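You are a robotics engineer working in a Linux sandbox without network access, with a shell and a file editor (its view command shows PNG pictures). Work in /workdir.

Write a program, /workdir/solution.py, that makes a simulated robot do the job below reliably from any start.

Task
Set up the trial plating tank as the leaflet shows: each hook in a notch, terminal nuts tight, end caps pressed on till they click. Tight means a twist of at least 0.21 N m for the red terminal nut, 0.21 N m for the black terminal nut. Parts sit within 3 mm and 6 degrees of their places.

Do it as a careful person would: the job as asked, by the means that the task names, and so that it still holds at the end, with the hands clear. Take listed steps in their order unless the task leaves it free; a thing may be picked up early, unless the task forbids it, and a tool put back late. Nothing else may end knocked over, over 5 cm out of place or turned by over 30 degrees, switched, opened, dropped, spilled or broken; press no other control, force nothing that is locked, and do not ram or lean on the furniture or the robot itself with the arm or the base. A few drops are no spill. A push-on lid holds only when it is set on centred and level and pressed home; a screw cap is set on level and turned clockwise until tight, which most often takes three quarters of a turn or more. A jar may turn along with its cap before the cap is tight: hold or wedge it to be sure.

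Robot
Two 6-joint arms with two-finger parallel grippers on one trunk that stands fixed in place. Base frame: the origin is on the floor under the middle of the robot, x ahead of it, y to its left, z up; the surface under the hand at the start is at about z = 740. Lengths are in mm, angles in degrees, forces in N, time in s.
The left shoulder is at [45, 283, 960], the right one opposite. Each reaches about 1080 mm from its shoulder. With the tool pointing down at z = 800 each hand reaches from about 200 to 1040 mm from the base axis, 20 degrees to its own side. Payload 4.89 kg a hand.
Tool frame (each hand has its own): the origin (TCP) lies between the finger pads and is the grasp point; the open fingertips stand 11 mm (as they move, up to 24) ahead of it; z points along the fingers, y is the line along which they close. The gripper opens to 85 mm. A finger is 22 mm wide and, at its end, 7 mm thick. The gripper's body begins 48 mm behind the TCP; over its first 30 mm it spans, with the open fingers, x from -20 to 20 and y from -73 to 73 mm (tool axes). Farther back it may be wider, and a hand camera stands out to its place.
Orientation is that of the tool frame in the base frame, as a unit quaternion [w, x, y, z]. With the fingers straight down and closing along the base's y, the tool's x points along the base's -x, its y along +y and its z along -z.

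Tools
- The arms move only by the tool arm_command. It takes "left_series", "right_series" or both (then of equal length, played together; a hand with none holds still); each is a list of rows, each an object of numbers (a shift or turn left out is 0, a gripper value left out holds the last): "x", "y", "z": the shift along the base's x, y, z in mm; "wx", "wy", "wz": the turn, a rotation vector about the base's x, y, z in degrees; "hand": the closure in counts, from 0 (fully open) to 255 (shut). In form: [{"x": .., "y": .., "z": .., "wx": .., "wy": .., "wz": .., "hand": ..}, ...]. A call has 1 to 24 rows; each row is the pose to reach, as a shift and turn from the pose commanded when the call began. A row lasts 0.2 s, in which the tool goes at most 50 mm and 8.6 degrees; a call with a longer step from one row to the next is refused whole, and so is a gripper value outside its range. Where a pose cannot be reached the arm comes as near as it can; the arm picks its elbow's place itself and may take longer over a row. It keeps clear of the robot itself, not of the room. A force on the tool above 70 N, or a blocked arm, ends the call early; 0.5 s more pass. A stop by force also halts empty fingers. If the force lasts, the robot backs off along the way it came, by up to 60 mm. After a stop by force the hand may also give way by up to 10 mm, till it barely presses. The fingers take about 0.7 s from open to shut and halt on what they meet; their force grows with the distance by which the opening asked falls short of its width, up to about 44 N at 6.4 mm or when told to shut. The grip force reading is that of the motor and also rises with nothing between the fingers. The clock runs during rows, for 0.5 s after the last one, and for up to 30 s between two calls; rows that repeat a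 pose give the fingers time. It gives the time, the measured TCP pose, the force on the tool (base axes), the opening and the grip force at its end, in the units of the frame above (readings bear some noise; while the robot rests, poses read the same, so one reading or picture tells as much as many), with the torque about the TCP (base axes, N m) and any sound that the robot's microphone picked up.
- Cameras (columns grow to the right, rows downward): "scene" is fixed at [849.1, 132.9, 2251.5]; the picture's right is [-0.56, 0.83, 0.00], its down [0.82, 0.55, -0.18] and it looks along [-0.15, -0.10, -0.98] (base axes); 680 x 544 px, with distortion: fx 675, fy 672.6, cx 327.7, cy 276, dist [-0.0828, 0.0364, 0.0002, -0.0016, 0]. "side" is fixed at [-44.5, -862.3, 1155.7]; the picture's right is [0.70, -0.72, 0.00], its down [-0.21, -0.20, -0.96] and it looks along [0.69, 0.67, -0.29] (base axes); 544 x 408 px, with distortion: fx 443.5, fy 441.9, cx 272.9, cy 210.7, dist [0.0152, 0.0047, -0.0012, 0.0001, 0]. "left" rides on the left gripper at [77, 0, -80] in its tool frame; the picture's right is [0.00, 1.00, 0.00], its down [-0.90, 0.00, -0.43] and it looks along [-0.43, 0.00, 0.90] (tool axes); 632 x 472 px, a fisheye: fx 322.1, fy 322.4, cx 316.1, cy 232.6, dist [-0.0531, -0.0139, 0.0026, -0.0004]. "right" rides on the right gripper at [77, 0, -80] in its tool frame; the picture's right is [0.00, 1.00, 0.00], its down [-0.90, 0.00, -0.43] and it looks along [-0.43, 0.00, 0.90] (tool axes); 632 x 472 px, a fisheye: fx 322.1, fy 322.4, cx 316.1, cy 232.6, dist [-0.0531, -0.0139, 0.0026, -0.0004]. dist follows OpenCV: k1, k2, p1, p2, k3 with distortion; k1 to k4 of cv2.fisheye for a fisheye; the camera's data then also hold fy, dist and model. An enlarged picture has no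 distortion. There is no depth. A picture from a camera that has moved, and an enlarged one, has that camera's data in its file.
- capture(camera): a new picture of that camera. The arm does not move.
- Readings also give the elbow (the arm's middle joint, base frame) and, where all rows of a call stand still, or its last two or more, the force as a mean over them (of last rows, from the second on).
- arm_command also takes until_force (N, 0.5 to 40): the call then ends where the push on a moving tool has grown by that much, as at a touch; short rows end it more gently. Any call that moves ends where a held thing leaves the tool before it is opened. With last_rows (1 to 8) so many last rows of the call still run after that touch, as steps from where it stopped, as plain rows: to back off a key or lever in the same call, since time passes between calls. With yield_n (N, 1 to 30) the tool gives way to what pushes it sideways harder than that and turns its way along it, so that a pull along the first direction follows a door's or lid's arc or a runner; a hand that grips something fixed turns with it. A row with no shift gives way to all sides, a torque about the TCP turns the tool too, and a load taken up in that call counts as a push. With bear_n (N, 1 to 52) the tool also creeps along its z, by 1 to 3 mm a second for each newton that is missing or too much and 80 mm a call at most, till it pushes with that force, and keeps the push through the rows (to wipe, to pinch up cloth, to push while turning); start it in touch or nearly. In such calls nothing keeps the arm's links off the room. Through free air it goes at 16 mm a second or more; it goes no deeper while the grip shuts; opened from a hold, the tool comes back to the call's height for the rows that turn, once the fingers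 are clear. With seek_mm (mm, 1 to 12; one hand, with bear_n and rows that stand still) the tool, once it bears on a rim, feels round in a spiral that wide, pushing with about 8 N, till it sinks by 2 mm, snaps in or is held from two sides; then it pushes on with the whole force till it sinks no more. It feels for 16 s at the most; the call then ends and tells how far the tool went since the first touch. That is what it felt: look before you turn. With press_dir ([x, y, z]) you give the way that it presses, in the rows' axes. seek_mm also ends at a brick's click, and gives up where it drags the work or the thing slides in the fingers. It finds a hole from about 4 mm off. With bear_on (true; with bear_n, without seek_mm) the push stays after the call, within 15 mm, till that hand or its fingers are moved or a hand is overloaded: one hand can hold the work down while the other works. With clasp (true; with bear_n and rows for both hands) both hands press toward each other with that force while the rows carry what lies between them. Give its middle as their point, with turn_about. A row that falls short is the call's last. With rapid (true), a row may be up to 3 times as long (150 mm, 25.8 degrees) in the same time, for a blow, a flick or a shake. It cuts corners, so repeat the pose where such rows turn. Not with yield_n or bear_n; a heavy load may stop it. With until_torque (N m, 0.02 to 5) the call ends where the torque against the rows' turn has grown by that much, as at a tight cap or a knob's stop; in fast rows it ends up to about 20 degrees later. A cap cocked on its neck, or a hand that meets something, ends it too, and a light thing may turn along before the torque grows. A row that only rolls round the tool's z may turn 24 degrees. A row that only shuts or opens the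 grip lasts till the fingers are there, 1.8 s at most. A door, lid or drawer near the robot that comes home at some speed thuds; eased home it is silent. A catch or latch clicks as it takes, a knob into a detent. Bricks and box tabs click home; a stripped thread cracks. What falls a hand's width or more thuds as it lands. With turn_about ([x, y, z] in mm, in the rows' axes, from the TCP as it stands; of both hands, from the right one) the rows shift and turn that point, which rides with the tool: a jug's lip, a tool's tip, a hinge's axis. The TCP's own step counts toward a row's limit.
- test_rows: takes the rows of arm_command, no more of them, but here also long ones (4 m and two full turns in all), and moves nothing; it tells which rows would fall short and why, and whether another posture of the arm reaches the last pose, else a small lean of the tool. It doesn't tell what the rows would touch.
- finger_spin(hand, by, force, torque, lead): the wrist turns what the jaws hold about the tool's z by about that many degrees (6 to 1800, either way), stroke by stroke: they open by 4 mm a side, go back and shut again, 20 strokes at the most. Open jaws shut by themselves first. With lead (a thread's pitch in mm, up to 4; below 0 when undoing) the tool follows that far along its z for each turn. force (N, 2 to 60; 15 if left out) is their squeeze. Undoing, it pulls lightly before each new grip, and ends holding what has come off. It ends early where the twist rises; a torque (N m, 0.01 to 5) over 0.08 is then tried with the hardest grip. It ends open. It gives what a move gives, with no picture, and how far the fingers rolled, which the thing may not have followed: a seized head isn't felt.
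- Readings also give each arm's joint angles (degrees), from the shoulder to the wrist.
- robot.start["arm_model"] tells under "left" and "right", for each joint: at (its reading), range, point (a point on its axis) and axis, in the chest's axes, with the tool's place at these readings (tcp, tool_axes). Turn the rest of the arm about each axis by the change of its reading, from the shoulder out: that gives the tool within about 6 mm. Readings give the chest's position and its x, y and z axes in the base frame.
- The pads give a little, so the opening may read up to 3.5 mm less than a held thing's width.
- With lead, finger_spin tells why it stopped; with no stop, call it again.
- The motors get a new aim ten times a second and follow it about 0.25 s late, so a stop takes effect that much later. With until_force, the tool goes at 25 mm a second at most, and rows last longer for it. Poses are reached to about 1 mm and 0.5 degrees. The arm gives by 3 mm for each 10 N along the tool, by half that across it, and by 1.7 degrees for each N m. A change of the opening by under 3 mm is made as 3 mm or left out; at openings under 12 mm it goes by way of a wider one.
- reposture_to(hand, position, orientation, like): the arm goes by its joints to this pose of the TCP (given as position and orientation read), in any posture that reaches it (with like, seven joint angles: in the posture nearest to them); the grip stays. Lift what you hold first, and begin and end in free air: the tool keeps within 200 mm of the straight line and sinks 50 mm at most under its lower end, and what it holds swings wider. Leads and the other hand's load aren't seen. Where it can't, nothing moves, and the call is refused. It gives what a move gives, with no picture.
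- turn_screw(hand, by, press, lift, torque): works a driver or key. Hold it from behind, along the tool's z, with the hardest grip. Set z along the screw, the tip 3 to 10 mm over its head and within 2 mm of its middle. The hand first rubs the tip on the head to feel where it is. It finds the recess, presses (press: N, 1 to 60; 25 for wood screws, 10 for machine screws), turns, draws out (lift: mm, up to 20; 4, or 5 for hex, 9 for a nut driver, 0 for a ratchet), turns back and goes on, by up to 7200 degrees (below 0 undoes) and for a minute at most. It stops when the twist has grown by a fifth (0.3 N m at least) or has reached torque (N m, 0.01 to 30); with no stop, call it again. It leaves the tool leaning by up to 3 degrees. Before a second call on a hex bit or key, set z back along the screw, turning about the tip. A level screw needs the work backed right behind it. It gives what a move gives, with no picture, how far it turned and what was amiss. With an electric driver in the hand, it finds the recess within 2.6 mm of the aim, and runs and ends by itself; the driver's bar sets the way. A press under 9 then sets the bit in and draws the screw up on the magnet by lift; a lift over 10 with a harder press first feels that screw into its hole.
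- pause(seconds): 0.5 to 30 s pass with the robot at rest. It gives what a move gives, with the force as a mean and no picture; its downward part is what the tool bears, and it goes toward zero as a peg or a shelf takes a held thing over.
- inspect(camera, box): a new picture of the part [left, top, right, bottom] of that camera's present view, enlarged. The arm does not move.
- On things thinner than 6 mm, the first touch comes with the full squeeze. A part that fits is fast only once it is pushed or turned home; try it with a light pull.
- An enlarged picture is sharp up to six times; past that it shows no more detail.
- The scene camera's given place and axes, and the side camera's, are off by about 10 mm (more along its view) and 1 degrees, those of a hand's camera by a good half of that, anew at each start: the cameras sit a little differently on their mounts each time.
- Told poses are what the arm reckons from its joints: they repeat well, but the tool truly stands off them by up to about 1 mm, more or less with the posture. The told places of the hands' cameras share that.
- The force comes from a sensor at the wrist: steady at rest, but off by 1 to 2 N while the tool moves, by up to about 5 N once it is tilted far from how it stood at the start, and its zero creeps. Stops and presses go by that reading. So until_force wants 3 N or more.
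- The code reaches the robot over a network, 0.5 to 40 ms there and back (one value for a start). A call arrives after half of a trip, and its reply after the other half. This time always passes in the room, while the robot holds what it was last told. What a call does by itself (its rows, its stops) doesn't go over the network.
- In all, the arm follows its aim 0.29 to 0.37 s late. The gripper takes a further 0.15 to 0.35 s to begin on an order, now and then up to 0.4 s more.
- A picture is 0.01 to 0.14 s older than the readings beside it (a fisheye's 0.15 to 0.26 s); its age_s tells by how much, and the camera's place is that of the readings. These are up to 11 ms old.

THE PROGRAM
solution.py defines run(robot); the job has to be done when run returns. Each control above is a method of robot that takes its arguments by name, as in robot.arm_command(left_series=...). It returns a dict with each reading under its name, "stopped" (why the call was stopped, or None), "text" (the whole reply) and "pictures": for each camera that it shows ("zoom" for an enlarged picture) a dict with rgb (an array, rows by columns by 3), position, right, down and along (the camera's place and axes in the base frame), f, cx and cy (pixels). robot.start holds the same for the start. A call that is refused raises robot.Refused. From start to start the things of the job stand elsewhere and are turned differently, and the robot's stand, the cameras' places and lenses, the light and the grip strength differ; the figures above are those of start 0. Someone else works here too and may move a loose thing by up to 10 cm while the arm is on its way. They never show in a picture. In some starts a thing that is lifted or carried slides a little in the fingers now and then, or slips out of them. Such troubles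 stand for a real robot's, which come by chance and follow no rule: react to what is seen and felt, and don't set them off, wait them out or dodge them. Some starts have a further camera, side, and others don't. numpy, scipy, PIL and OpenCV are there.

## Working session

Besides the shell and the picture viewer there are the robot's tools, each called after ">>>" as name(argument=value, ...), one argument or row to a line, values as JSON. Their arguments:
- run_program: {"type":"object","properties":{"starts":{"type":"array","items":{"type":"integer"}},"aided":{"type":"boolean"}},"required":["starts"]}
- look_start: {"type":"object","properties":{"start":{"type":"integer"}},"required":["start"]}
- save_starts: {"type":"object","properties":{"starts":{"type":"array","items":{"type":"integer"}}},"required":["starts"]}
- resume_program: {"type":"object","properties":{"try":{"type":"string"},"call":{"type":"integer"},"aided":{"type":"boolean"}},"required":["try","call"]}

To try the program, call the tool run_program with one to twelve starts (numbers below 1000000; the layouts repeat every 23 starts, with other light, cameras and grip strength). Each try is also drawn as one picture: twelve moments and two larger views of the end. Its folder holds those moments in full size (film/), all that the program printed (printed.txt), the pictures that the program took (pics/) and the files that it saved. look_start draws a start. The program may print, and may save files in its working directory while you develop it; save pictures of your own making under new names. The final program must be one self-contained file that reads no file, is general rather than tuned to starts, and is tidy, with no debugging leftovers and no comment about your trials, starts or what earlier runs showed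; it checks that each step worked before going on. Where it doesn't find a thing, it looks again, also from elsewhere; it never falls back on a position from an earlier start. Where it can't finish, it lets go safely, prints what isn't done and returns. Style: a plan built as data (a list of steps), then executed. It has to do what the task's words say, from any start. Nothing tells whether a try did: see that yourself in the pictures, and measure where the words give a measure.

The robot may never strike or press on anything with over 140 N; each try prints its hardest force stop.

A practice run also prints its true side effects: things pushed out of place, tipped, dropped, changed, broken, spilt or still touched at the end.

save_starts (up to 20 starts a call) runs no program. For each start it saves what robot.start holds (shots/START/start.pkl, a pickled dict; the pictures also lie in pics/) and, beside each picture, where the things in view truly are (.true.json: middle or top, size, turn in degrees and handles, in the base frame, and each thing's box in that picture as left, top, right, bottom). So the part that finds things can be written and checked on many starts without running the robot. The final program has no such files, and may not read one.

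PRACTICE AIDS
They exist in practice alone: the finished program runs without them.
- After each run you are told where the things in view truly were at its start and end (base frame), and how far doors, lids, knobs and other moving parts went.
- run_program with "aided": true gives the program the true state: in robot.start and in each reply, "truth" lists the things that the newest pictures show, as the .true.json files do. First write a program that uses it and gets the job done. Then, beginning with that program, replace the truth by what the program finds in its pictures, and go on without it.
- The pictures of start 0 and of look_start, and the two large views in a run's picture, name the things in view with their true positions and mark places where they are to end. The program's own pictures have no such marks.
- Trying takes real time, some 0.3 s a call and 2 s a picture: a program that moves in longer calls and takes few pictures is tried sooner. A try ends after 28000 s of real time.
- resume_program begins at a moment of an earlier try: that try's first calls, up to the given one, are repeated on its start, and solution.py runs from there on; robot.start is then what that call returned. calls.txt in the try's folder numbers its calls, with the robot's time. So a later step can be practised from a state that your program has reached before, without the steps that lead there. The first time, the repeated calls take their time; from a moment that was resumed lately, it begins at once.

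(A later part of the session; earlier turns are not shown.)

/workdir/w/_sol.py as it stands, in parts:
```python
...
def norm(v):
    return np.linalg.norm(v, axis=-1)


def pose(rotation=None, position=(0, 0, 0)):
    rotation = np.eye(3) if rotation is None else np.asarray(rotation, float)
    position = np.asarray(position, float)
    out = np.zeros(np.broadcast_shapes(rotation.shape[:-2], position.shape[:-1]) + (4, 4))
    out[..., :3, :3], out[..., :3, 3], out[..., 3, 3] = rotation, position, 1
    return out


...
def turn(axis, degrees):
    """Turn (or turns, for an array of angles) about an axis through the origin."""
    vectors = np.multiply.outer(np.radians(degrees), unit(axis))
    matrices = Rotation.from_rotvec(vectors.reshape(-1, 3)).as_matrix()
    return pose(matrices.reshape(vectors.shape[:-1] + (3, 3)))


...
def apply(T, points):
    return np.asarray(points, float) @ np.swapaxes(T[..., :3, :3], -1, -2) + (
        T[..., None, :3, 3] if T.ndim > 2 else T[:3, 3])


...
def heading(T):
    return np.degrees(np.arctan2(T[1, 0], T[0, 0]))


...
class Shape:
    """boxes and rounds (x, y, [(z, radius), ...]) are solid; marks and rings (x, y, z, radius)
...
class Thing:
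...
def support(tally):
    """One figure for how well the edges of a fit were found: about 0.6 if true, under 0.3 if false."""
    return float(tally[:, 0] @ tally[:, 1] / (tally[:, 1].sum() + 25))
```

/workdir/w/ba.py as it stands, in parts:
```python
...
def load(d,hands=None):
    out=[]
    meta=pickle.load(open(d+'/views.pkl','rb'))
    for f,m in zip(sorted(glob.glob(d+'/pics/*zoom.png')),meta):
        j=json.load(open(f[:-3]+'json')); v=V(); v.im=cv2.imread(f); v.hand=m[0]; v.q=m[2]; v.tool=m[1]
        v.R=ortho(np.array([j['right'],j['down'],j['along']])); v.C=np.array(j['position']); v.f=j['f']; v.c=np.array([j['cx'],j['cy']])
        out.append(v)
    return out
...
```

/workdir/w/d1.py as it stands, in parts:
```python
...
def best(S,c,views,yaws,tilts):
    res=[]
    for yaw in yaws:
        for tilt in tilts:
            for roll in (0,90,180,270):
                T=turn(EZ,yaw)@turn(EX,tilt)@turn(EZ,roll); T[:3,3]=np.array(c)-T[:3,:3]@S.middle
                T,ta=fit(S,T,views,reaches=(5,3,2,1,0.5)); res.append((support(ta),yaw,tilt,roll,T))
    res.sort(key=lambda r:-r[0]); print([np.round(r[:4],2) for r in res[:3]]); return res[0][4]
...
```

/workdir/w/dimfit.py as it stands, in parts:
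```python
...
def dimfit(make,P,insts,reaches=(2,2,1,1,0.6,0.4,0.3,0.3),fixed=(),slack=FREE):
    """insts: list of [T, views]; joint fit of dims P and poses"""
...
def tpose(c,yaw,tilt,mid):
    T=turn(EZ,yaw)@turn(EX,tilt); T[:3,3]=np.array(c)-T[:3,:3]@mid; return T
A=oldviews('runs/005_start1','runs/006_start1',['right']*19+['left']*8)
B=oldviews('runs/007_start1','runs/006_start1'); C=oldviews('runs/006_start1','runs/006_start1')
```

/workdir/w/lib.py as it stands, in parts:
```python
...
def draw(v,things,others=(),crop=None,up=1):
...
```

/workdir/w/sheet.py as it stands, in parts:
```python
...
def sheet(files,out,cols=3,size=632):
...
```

View /workdir/w/a.png

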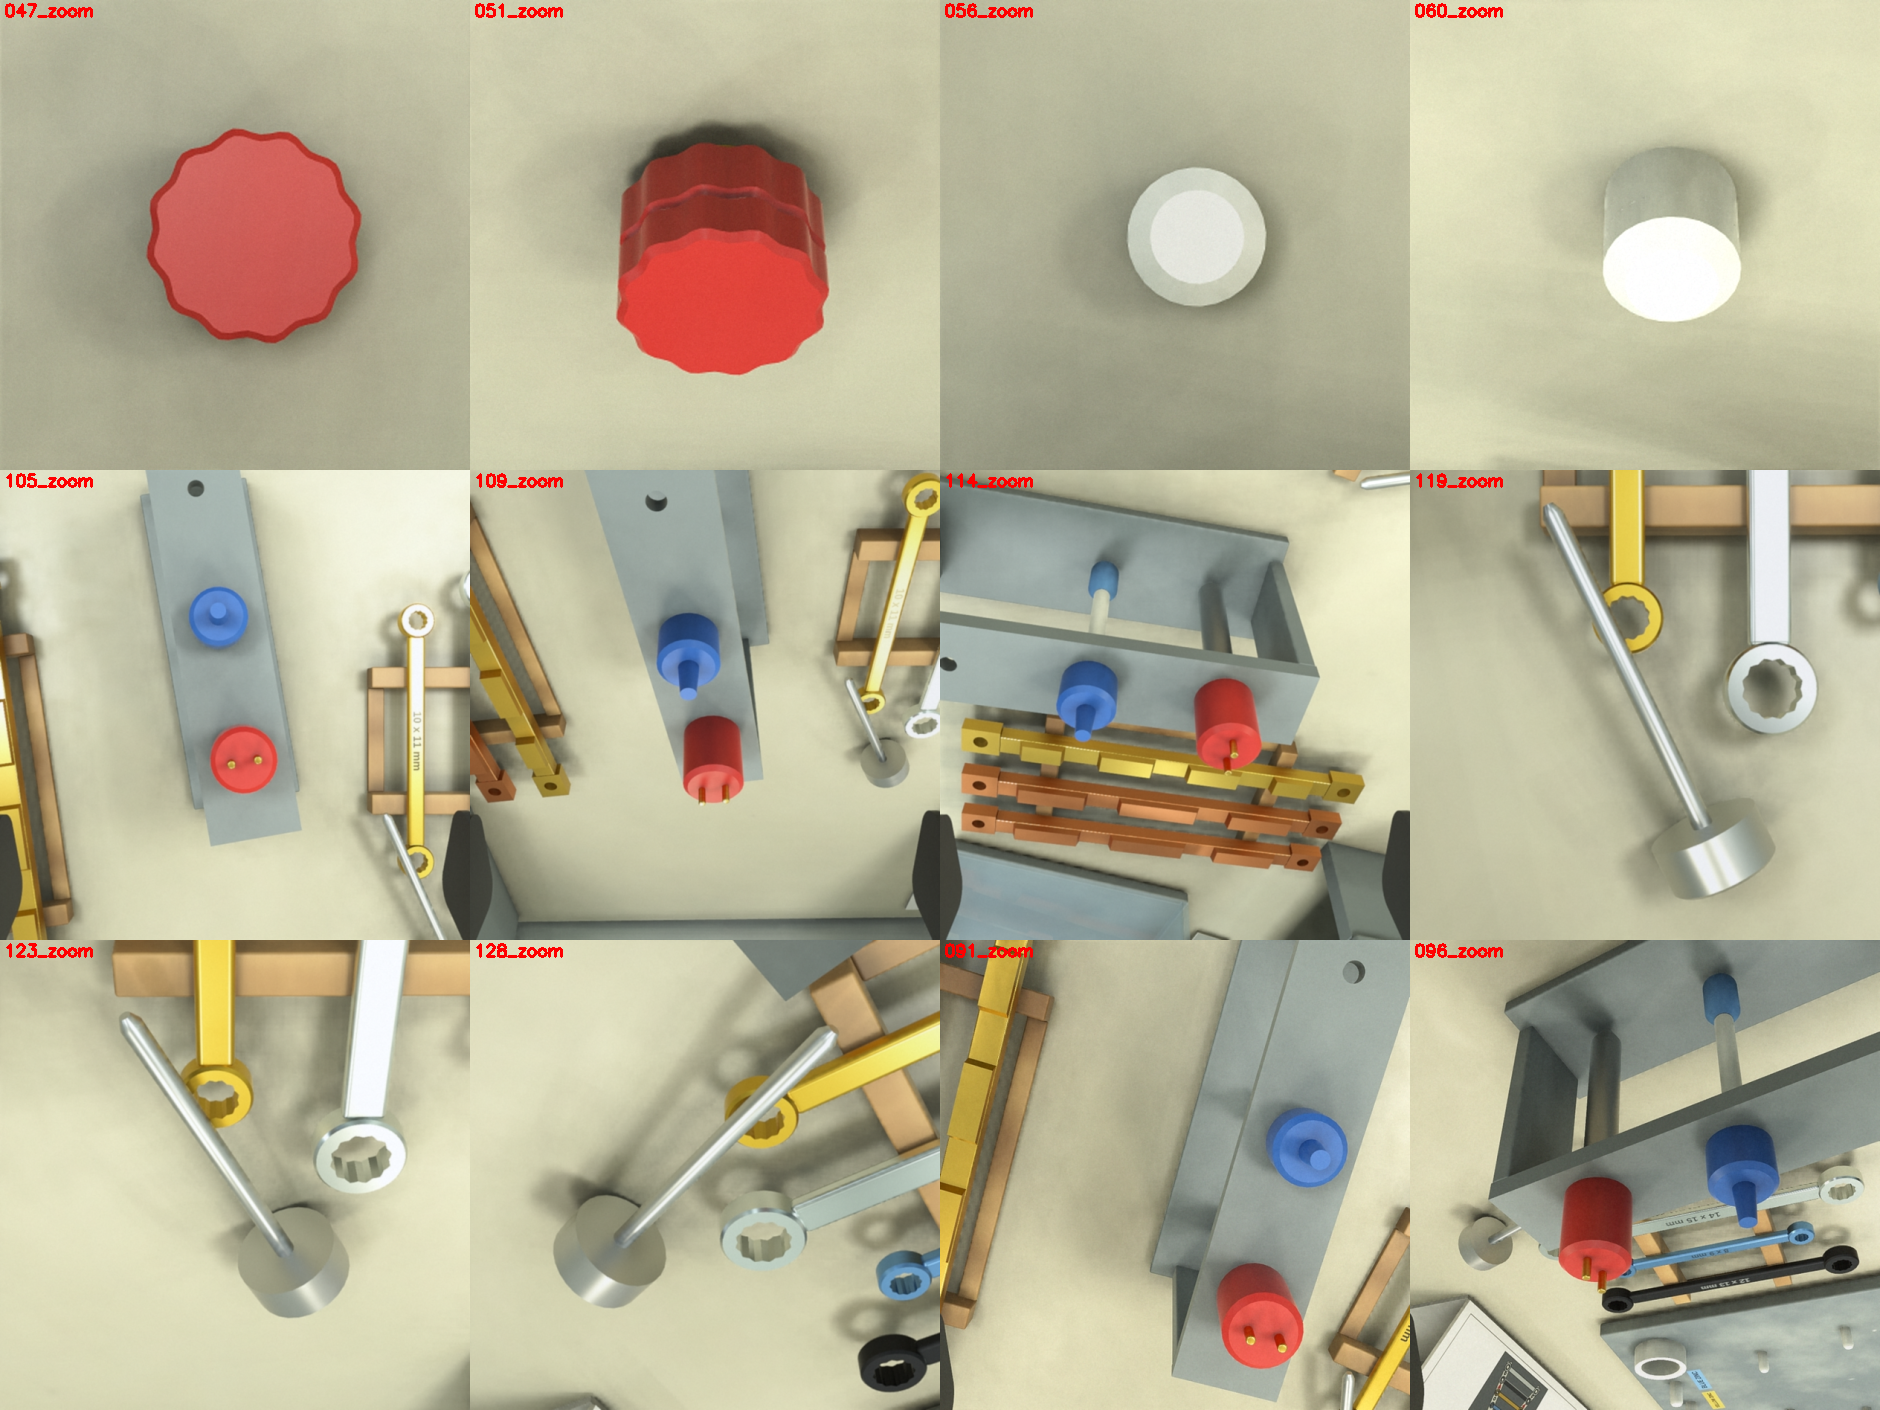

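```bash
cd /workdir && cat > w/d3.py <<'E'
from dimfit import *
import inspect
def defaults(f): return {k:v.default for k,v in inspect.signature(f).parameters.items()}
def heater(R=13,H=29,c=2,rc=11,r=6,L=98,t=6,rt=3.5,px=5.5,pr=1.8,ph=38):
    return Shape(rounds=[(0,0,[(-L,rt),(t-L,r),(0,r),(0,R),(H-c,R),(H,rc)])]+[(s*px,0,[(H,pr),(ph,pr)]) for s in(-1,1)],pitch=1.5)
def air(R=12,H=18,c=3,rc=9,n0=4.5,n1=3,nh=32,r=4,L=98,s=22,sr=6.5,t=3,rt=4):
    return Shape(rounds=[(0,0,[(-L,rt),(t-L,sr),(s-L,sr),(s-L,r),(0,r),(0,R),(H-c,R),(H,rc),(H,n0),(nh,n1)])],pitch=1.5)
def thermo(R=16,H=14,r=3,L=99,t=4,rt=1.5): return Shape(rounds=[(0,0,[(-L,rt),(t-L,r),(0,r),(0,R),(H,R)])],pitch=1.5)
def nut(R=13.5,z0=3,z1=12,H=22,c=1,rc=12.5): return Shape(rounds=[(0,0,[(z0,R),(z1,R),(H-c,R),(H,rc)])],pitch=1.5)
def cap(R=9,H=18,c=3,rc=6): return Shape(rounds=[(0,0,[(0,R),(H-c,R),(H,rc)])],pitch=1)
VS=A[21:24]+B[18:21]; ims=[]
def stand(w=20,l=95,z0=102.5,z1=110.3,bw=31,bz=7.5,e=87,r1=7.8,r2=3.7,r3=8.7,d=58):
    return Shape([box(w,l,(z0,z1)),box(bw,l,(0,bz)),box(w,(e,l),(bz,z0)),box(w,(-l,-e),(bz,z0))],rings=[(0,-d,z1,r2)])
ins=[[pose(turn(EZ,-80)[:3,:3],(567,226,740)),VS+C[9:]]]; S=dimfit(stand,defaults(stand),ins,slack=STANDING); ST=Thing('',S,ins[0][0]); print(ST.pose[:3,3],heading(ST.pose))
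for v in VS: v.blinds=[ST]
R=(1.5,1.5,1,1,0.6,0.4,0.3)
ins=[[pose(turn(EZ,-80)[:3,:3],(624,236,850.3)),VS]]; S=dimfit(heater,defaults(heater),ins,reaches=R,slack=(5,5,0.01,1,1,10)); H=Thing('',S,ins[0][0]); print(H.pose[:3,3],heading(H.pose))
ins=[[pose(None,(567,226,850.3)),VS]]; S=dimfit(air,defaults(air),ins,reaches=R,slack=(5,5,0.01,1,1,10)); AI=Thing('',S,ins[0][0]); print(AI.pose[:3,3])
ims+=[draw(v,[H,AI],crop=1,up=2) for v in (VS[1],VS[2],VS[4])]
S=thermo(); best=max((fit(S,tpose((716,343,762),y,96,S.middle),A[24:27],reaches=(5,3,2,1)) for y in (-50,130,40,-140)),key=lambda r:support(r[1]))
ins=[[best[0],A[24:27]]]; S=dimfit(thermo,defaults(thermo),ins,reaches=R,fixed=('L',)); ims.append(draw(A[25],[Thing('',S,ins[0][0])],crop=1,up=2))
ins=[[pose(None,(442,-287,740)),A[9:11]]]; S=dimfit(nut,defaults(nut),ins,reaches=R,slack=(5,5,0.01,.01,.01,10)); ims.append(draw(A[10],[Thing('',S,ins[0][0])],crop=1,up=2)); print(ins[0][0][:3,3])
ins=[[pose(None,(397,-133,740)),A[11:13]]]; S=dimfit(cap,defaults(cap),ins,reaches=R,slack=(5,5,0.01,.01,.01,10)); ims.append(draw(A[12],[Thing('',S,ins[0][0])],crop=1,up=2));print(ins[0][0][:3,3])
sheet(ims,'w/a.png',3,560)
E
python3 w/d3.py
```

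```text
w=19.97 l=94.46 z0=101.54 z1=109.09 bw=31.94 bz=7.44 e=86.96 r1=7.80 r2=3.21 r3=8.70 d=57.82 | score 0.61
[566.91 226.4  741.54] -80.15460212030928
R=12.91 H=29.54 c=1.99 rc=10.99 r=6.81 L=97.50 t=6.56 rt=3.38 px=5.04 pr=1.48 ph=37.50 | score 0.62
[624.61 236.   850.3 ] -82.47391673101045
R=11.97 H=17.69 c=2.22 rc=10.00 n0=3.95 n1=2.98 nh=31.17 r=3.81 L=98.75 s=20.00 sr=7.67 t=4.25 rt=4.00 | score 0.56
[567.49 226.26 850.3 ]
R=16.82 H=14.27 r=1.91 L=99.00 t=4.04 rt=1.95 | score 0.34
R=13.63 z0=1.50 z1=13.56 H=21.23 c=0.14 rc=13.39 | score 0.56
[ 442.7 -286.9  740. ]
R=9.03 H=18.24 c=3.41 rc=6.00 | score 0.79
[ 398.06 -132.73  740.  ]
```

View /workdir/w/a.png

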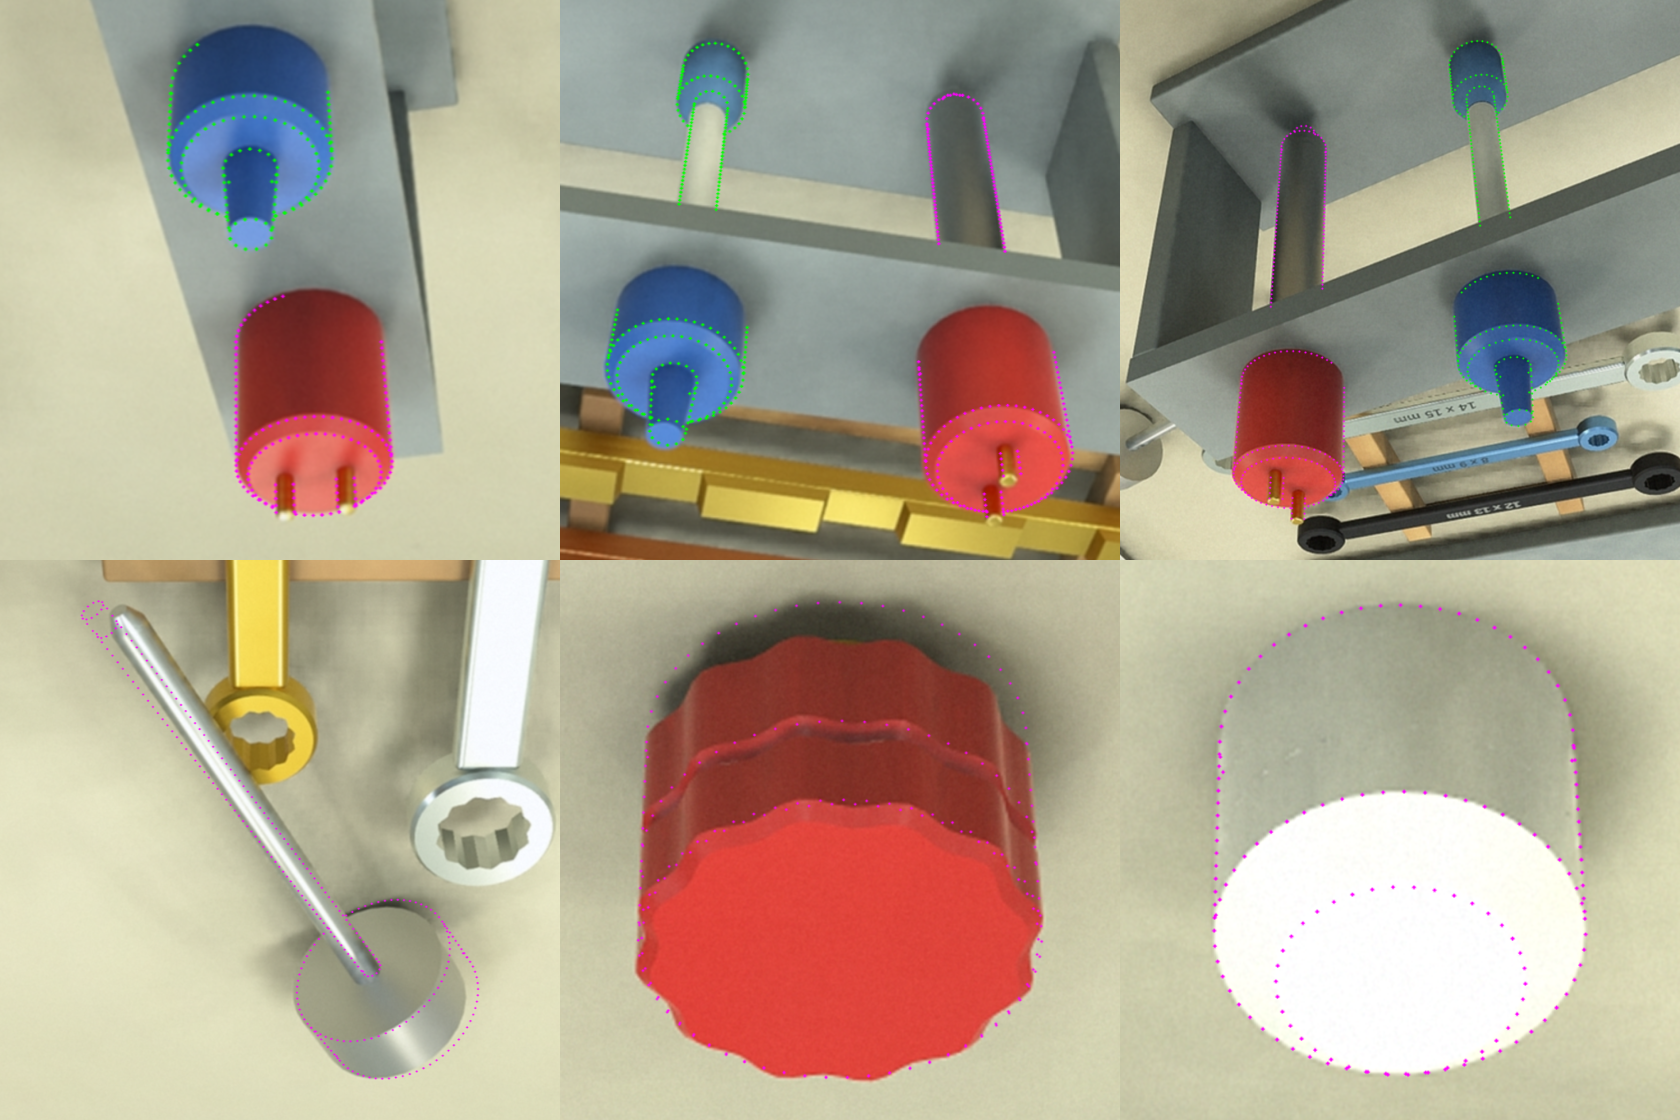

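```bash
cd /workdir && cat > w/d4.py <<'E'
from dimfit import *
import inspect
def defaults(f): return {k:v.default for k,v in inspect.signature(f).parameters.items()}
def thermo(R=16,H=13,r=3,L=100,t=4,rt=1.5): return Shape(rounds=[(0,0,[(-L,rt),(t-L,r),(0,r),(0,R),(H,R)])],pitch=1.5)
def nut(R=13.5,z0=6,z1=13.5,H=22,c=1,rc=12.5,rb=7): return Shape(rounds=[(0,0,[(0,rb),(z0,rb),(z0,R),(z1,R),(H-c,R),(H,rc)])],pitch=1.5)
R=(1.5,1.5,1,1,0.6,0.4,0.3); ims=[]
S=thermo(); res=[fit(S,tpose((716,343,762),y+d,t,S.middle),A[24:27],reaches=(4,3,2,1)) for y in (-50,130,40,-140) for d in (-6,0,6) for t in (84,90,96)]; best=max(res,key=lambda r:support(r[1]))
ins=[[best[0],A[24:27]]]; S=dimfit(thermo,defaults(thermo),ins,reaches=R); ims.append(draw(A[25],[Thing('',S,ins[0][0])],crop=1,up=2)); print(apply(ins[0][0],S.middle),ins[0][0][:3,2])
ins=[[pose(None,(442.7,-287,740)),A[9:11]]]; S=dimfit(nut,defaults(nut),ins,reaches=R,slack=(5,5,0.01,.01,.01,10),fixed=('H','rb')); ims.append(draw(A[10],[Thing('',S,ins[0][0])],crop=1,up=2))
ims.append(cv2.resize(C[3].rgb[40:140,420:520,::-1],(600,600),interpolation=cv2.INTER_CUBIC))
sheet(ims,'w/a.png',3,560)
for d,c in (('runs/006_start1',(810,-180)),('runs/006_start17',(810,30)),('runs/006_start0',(810,-80)),('runs/006_start6',(1000,0))):
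    L=pickle.load(open(d+'/lines.pkl','rb')); X=np.array([l[0] for l in L]); sc=np.array([l[1] for l in L]); m=X.mean(1); l=norm(X[:,1]-X[:,0])
    k=(m[:,2]>835)&(m[:,0]>c[0]-20)&(abs(m[:,1]-c[1])<230)&(l>60); P=X[k].reshape(-1,3); print(d,k.sum())
    if k.sum()<4: continue
    w=np.ones(len(P))
    for it in range(10):
        M=np.c_[P[:,2]-843,P[:,1]-c[1],np.ones(len(P))]; a=np.linalg.lstsq(M*w[:,None],P[:,0]*w,rcond=None)[0]; r=M@a-P[:,0]; w=1/(1+(r/3)**2)
    print(' slope',np.degrees(np.arctan(a[:2])),'x at 843',a[2],'top',np.sort(P[abs(r)<2,2])[-4:],'y',np.percentile(P[abs(r)<2,1],[0,100]))
E
python3 w/d4.py
```

```text
R=15.93 H=14.32 r=2.93 L=99.37 t=4.63 rt=1.50 | score 0.54
[714.54 342.9  761.47] [ 0.89  0.44 -0.09]
R=13.64 z0=5.15 z1=13.65 H=22.00 c=0.95 rc=12.82 rb=7.00 | score 0.54
runs/006_start1 214
 slope [30.31 -0.05] x at 843 816.7837732421713 top [1000.58 1002.59 1104.09 1104.4 ] y [-386.82   51.59]
runs/006_start17 244
 slope [30.08 -0.06] x at 843 816.3641218767654 top [1006.32 1051.1  1104.74 1105.31] y [-179.58  247.88]
runs/006_start0 259
 slope [30.24 -0.14] x at 843 815.0307289027947 top [1033.28 1079.23 1102.65 1103.89] y [-285.11  153.26]
runs/006_start6 95
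 slope [30.17  0.37] x at 843 1025.8405099388735 top [924.83 926.07 927.12 941.48] y [-181.22  241.3 ]
```

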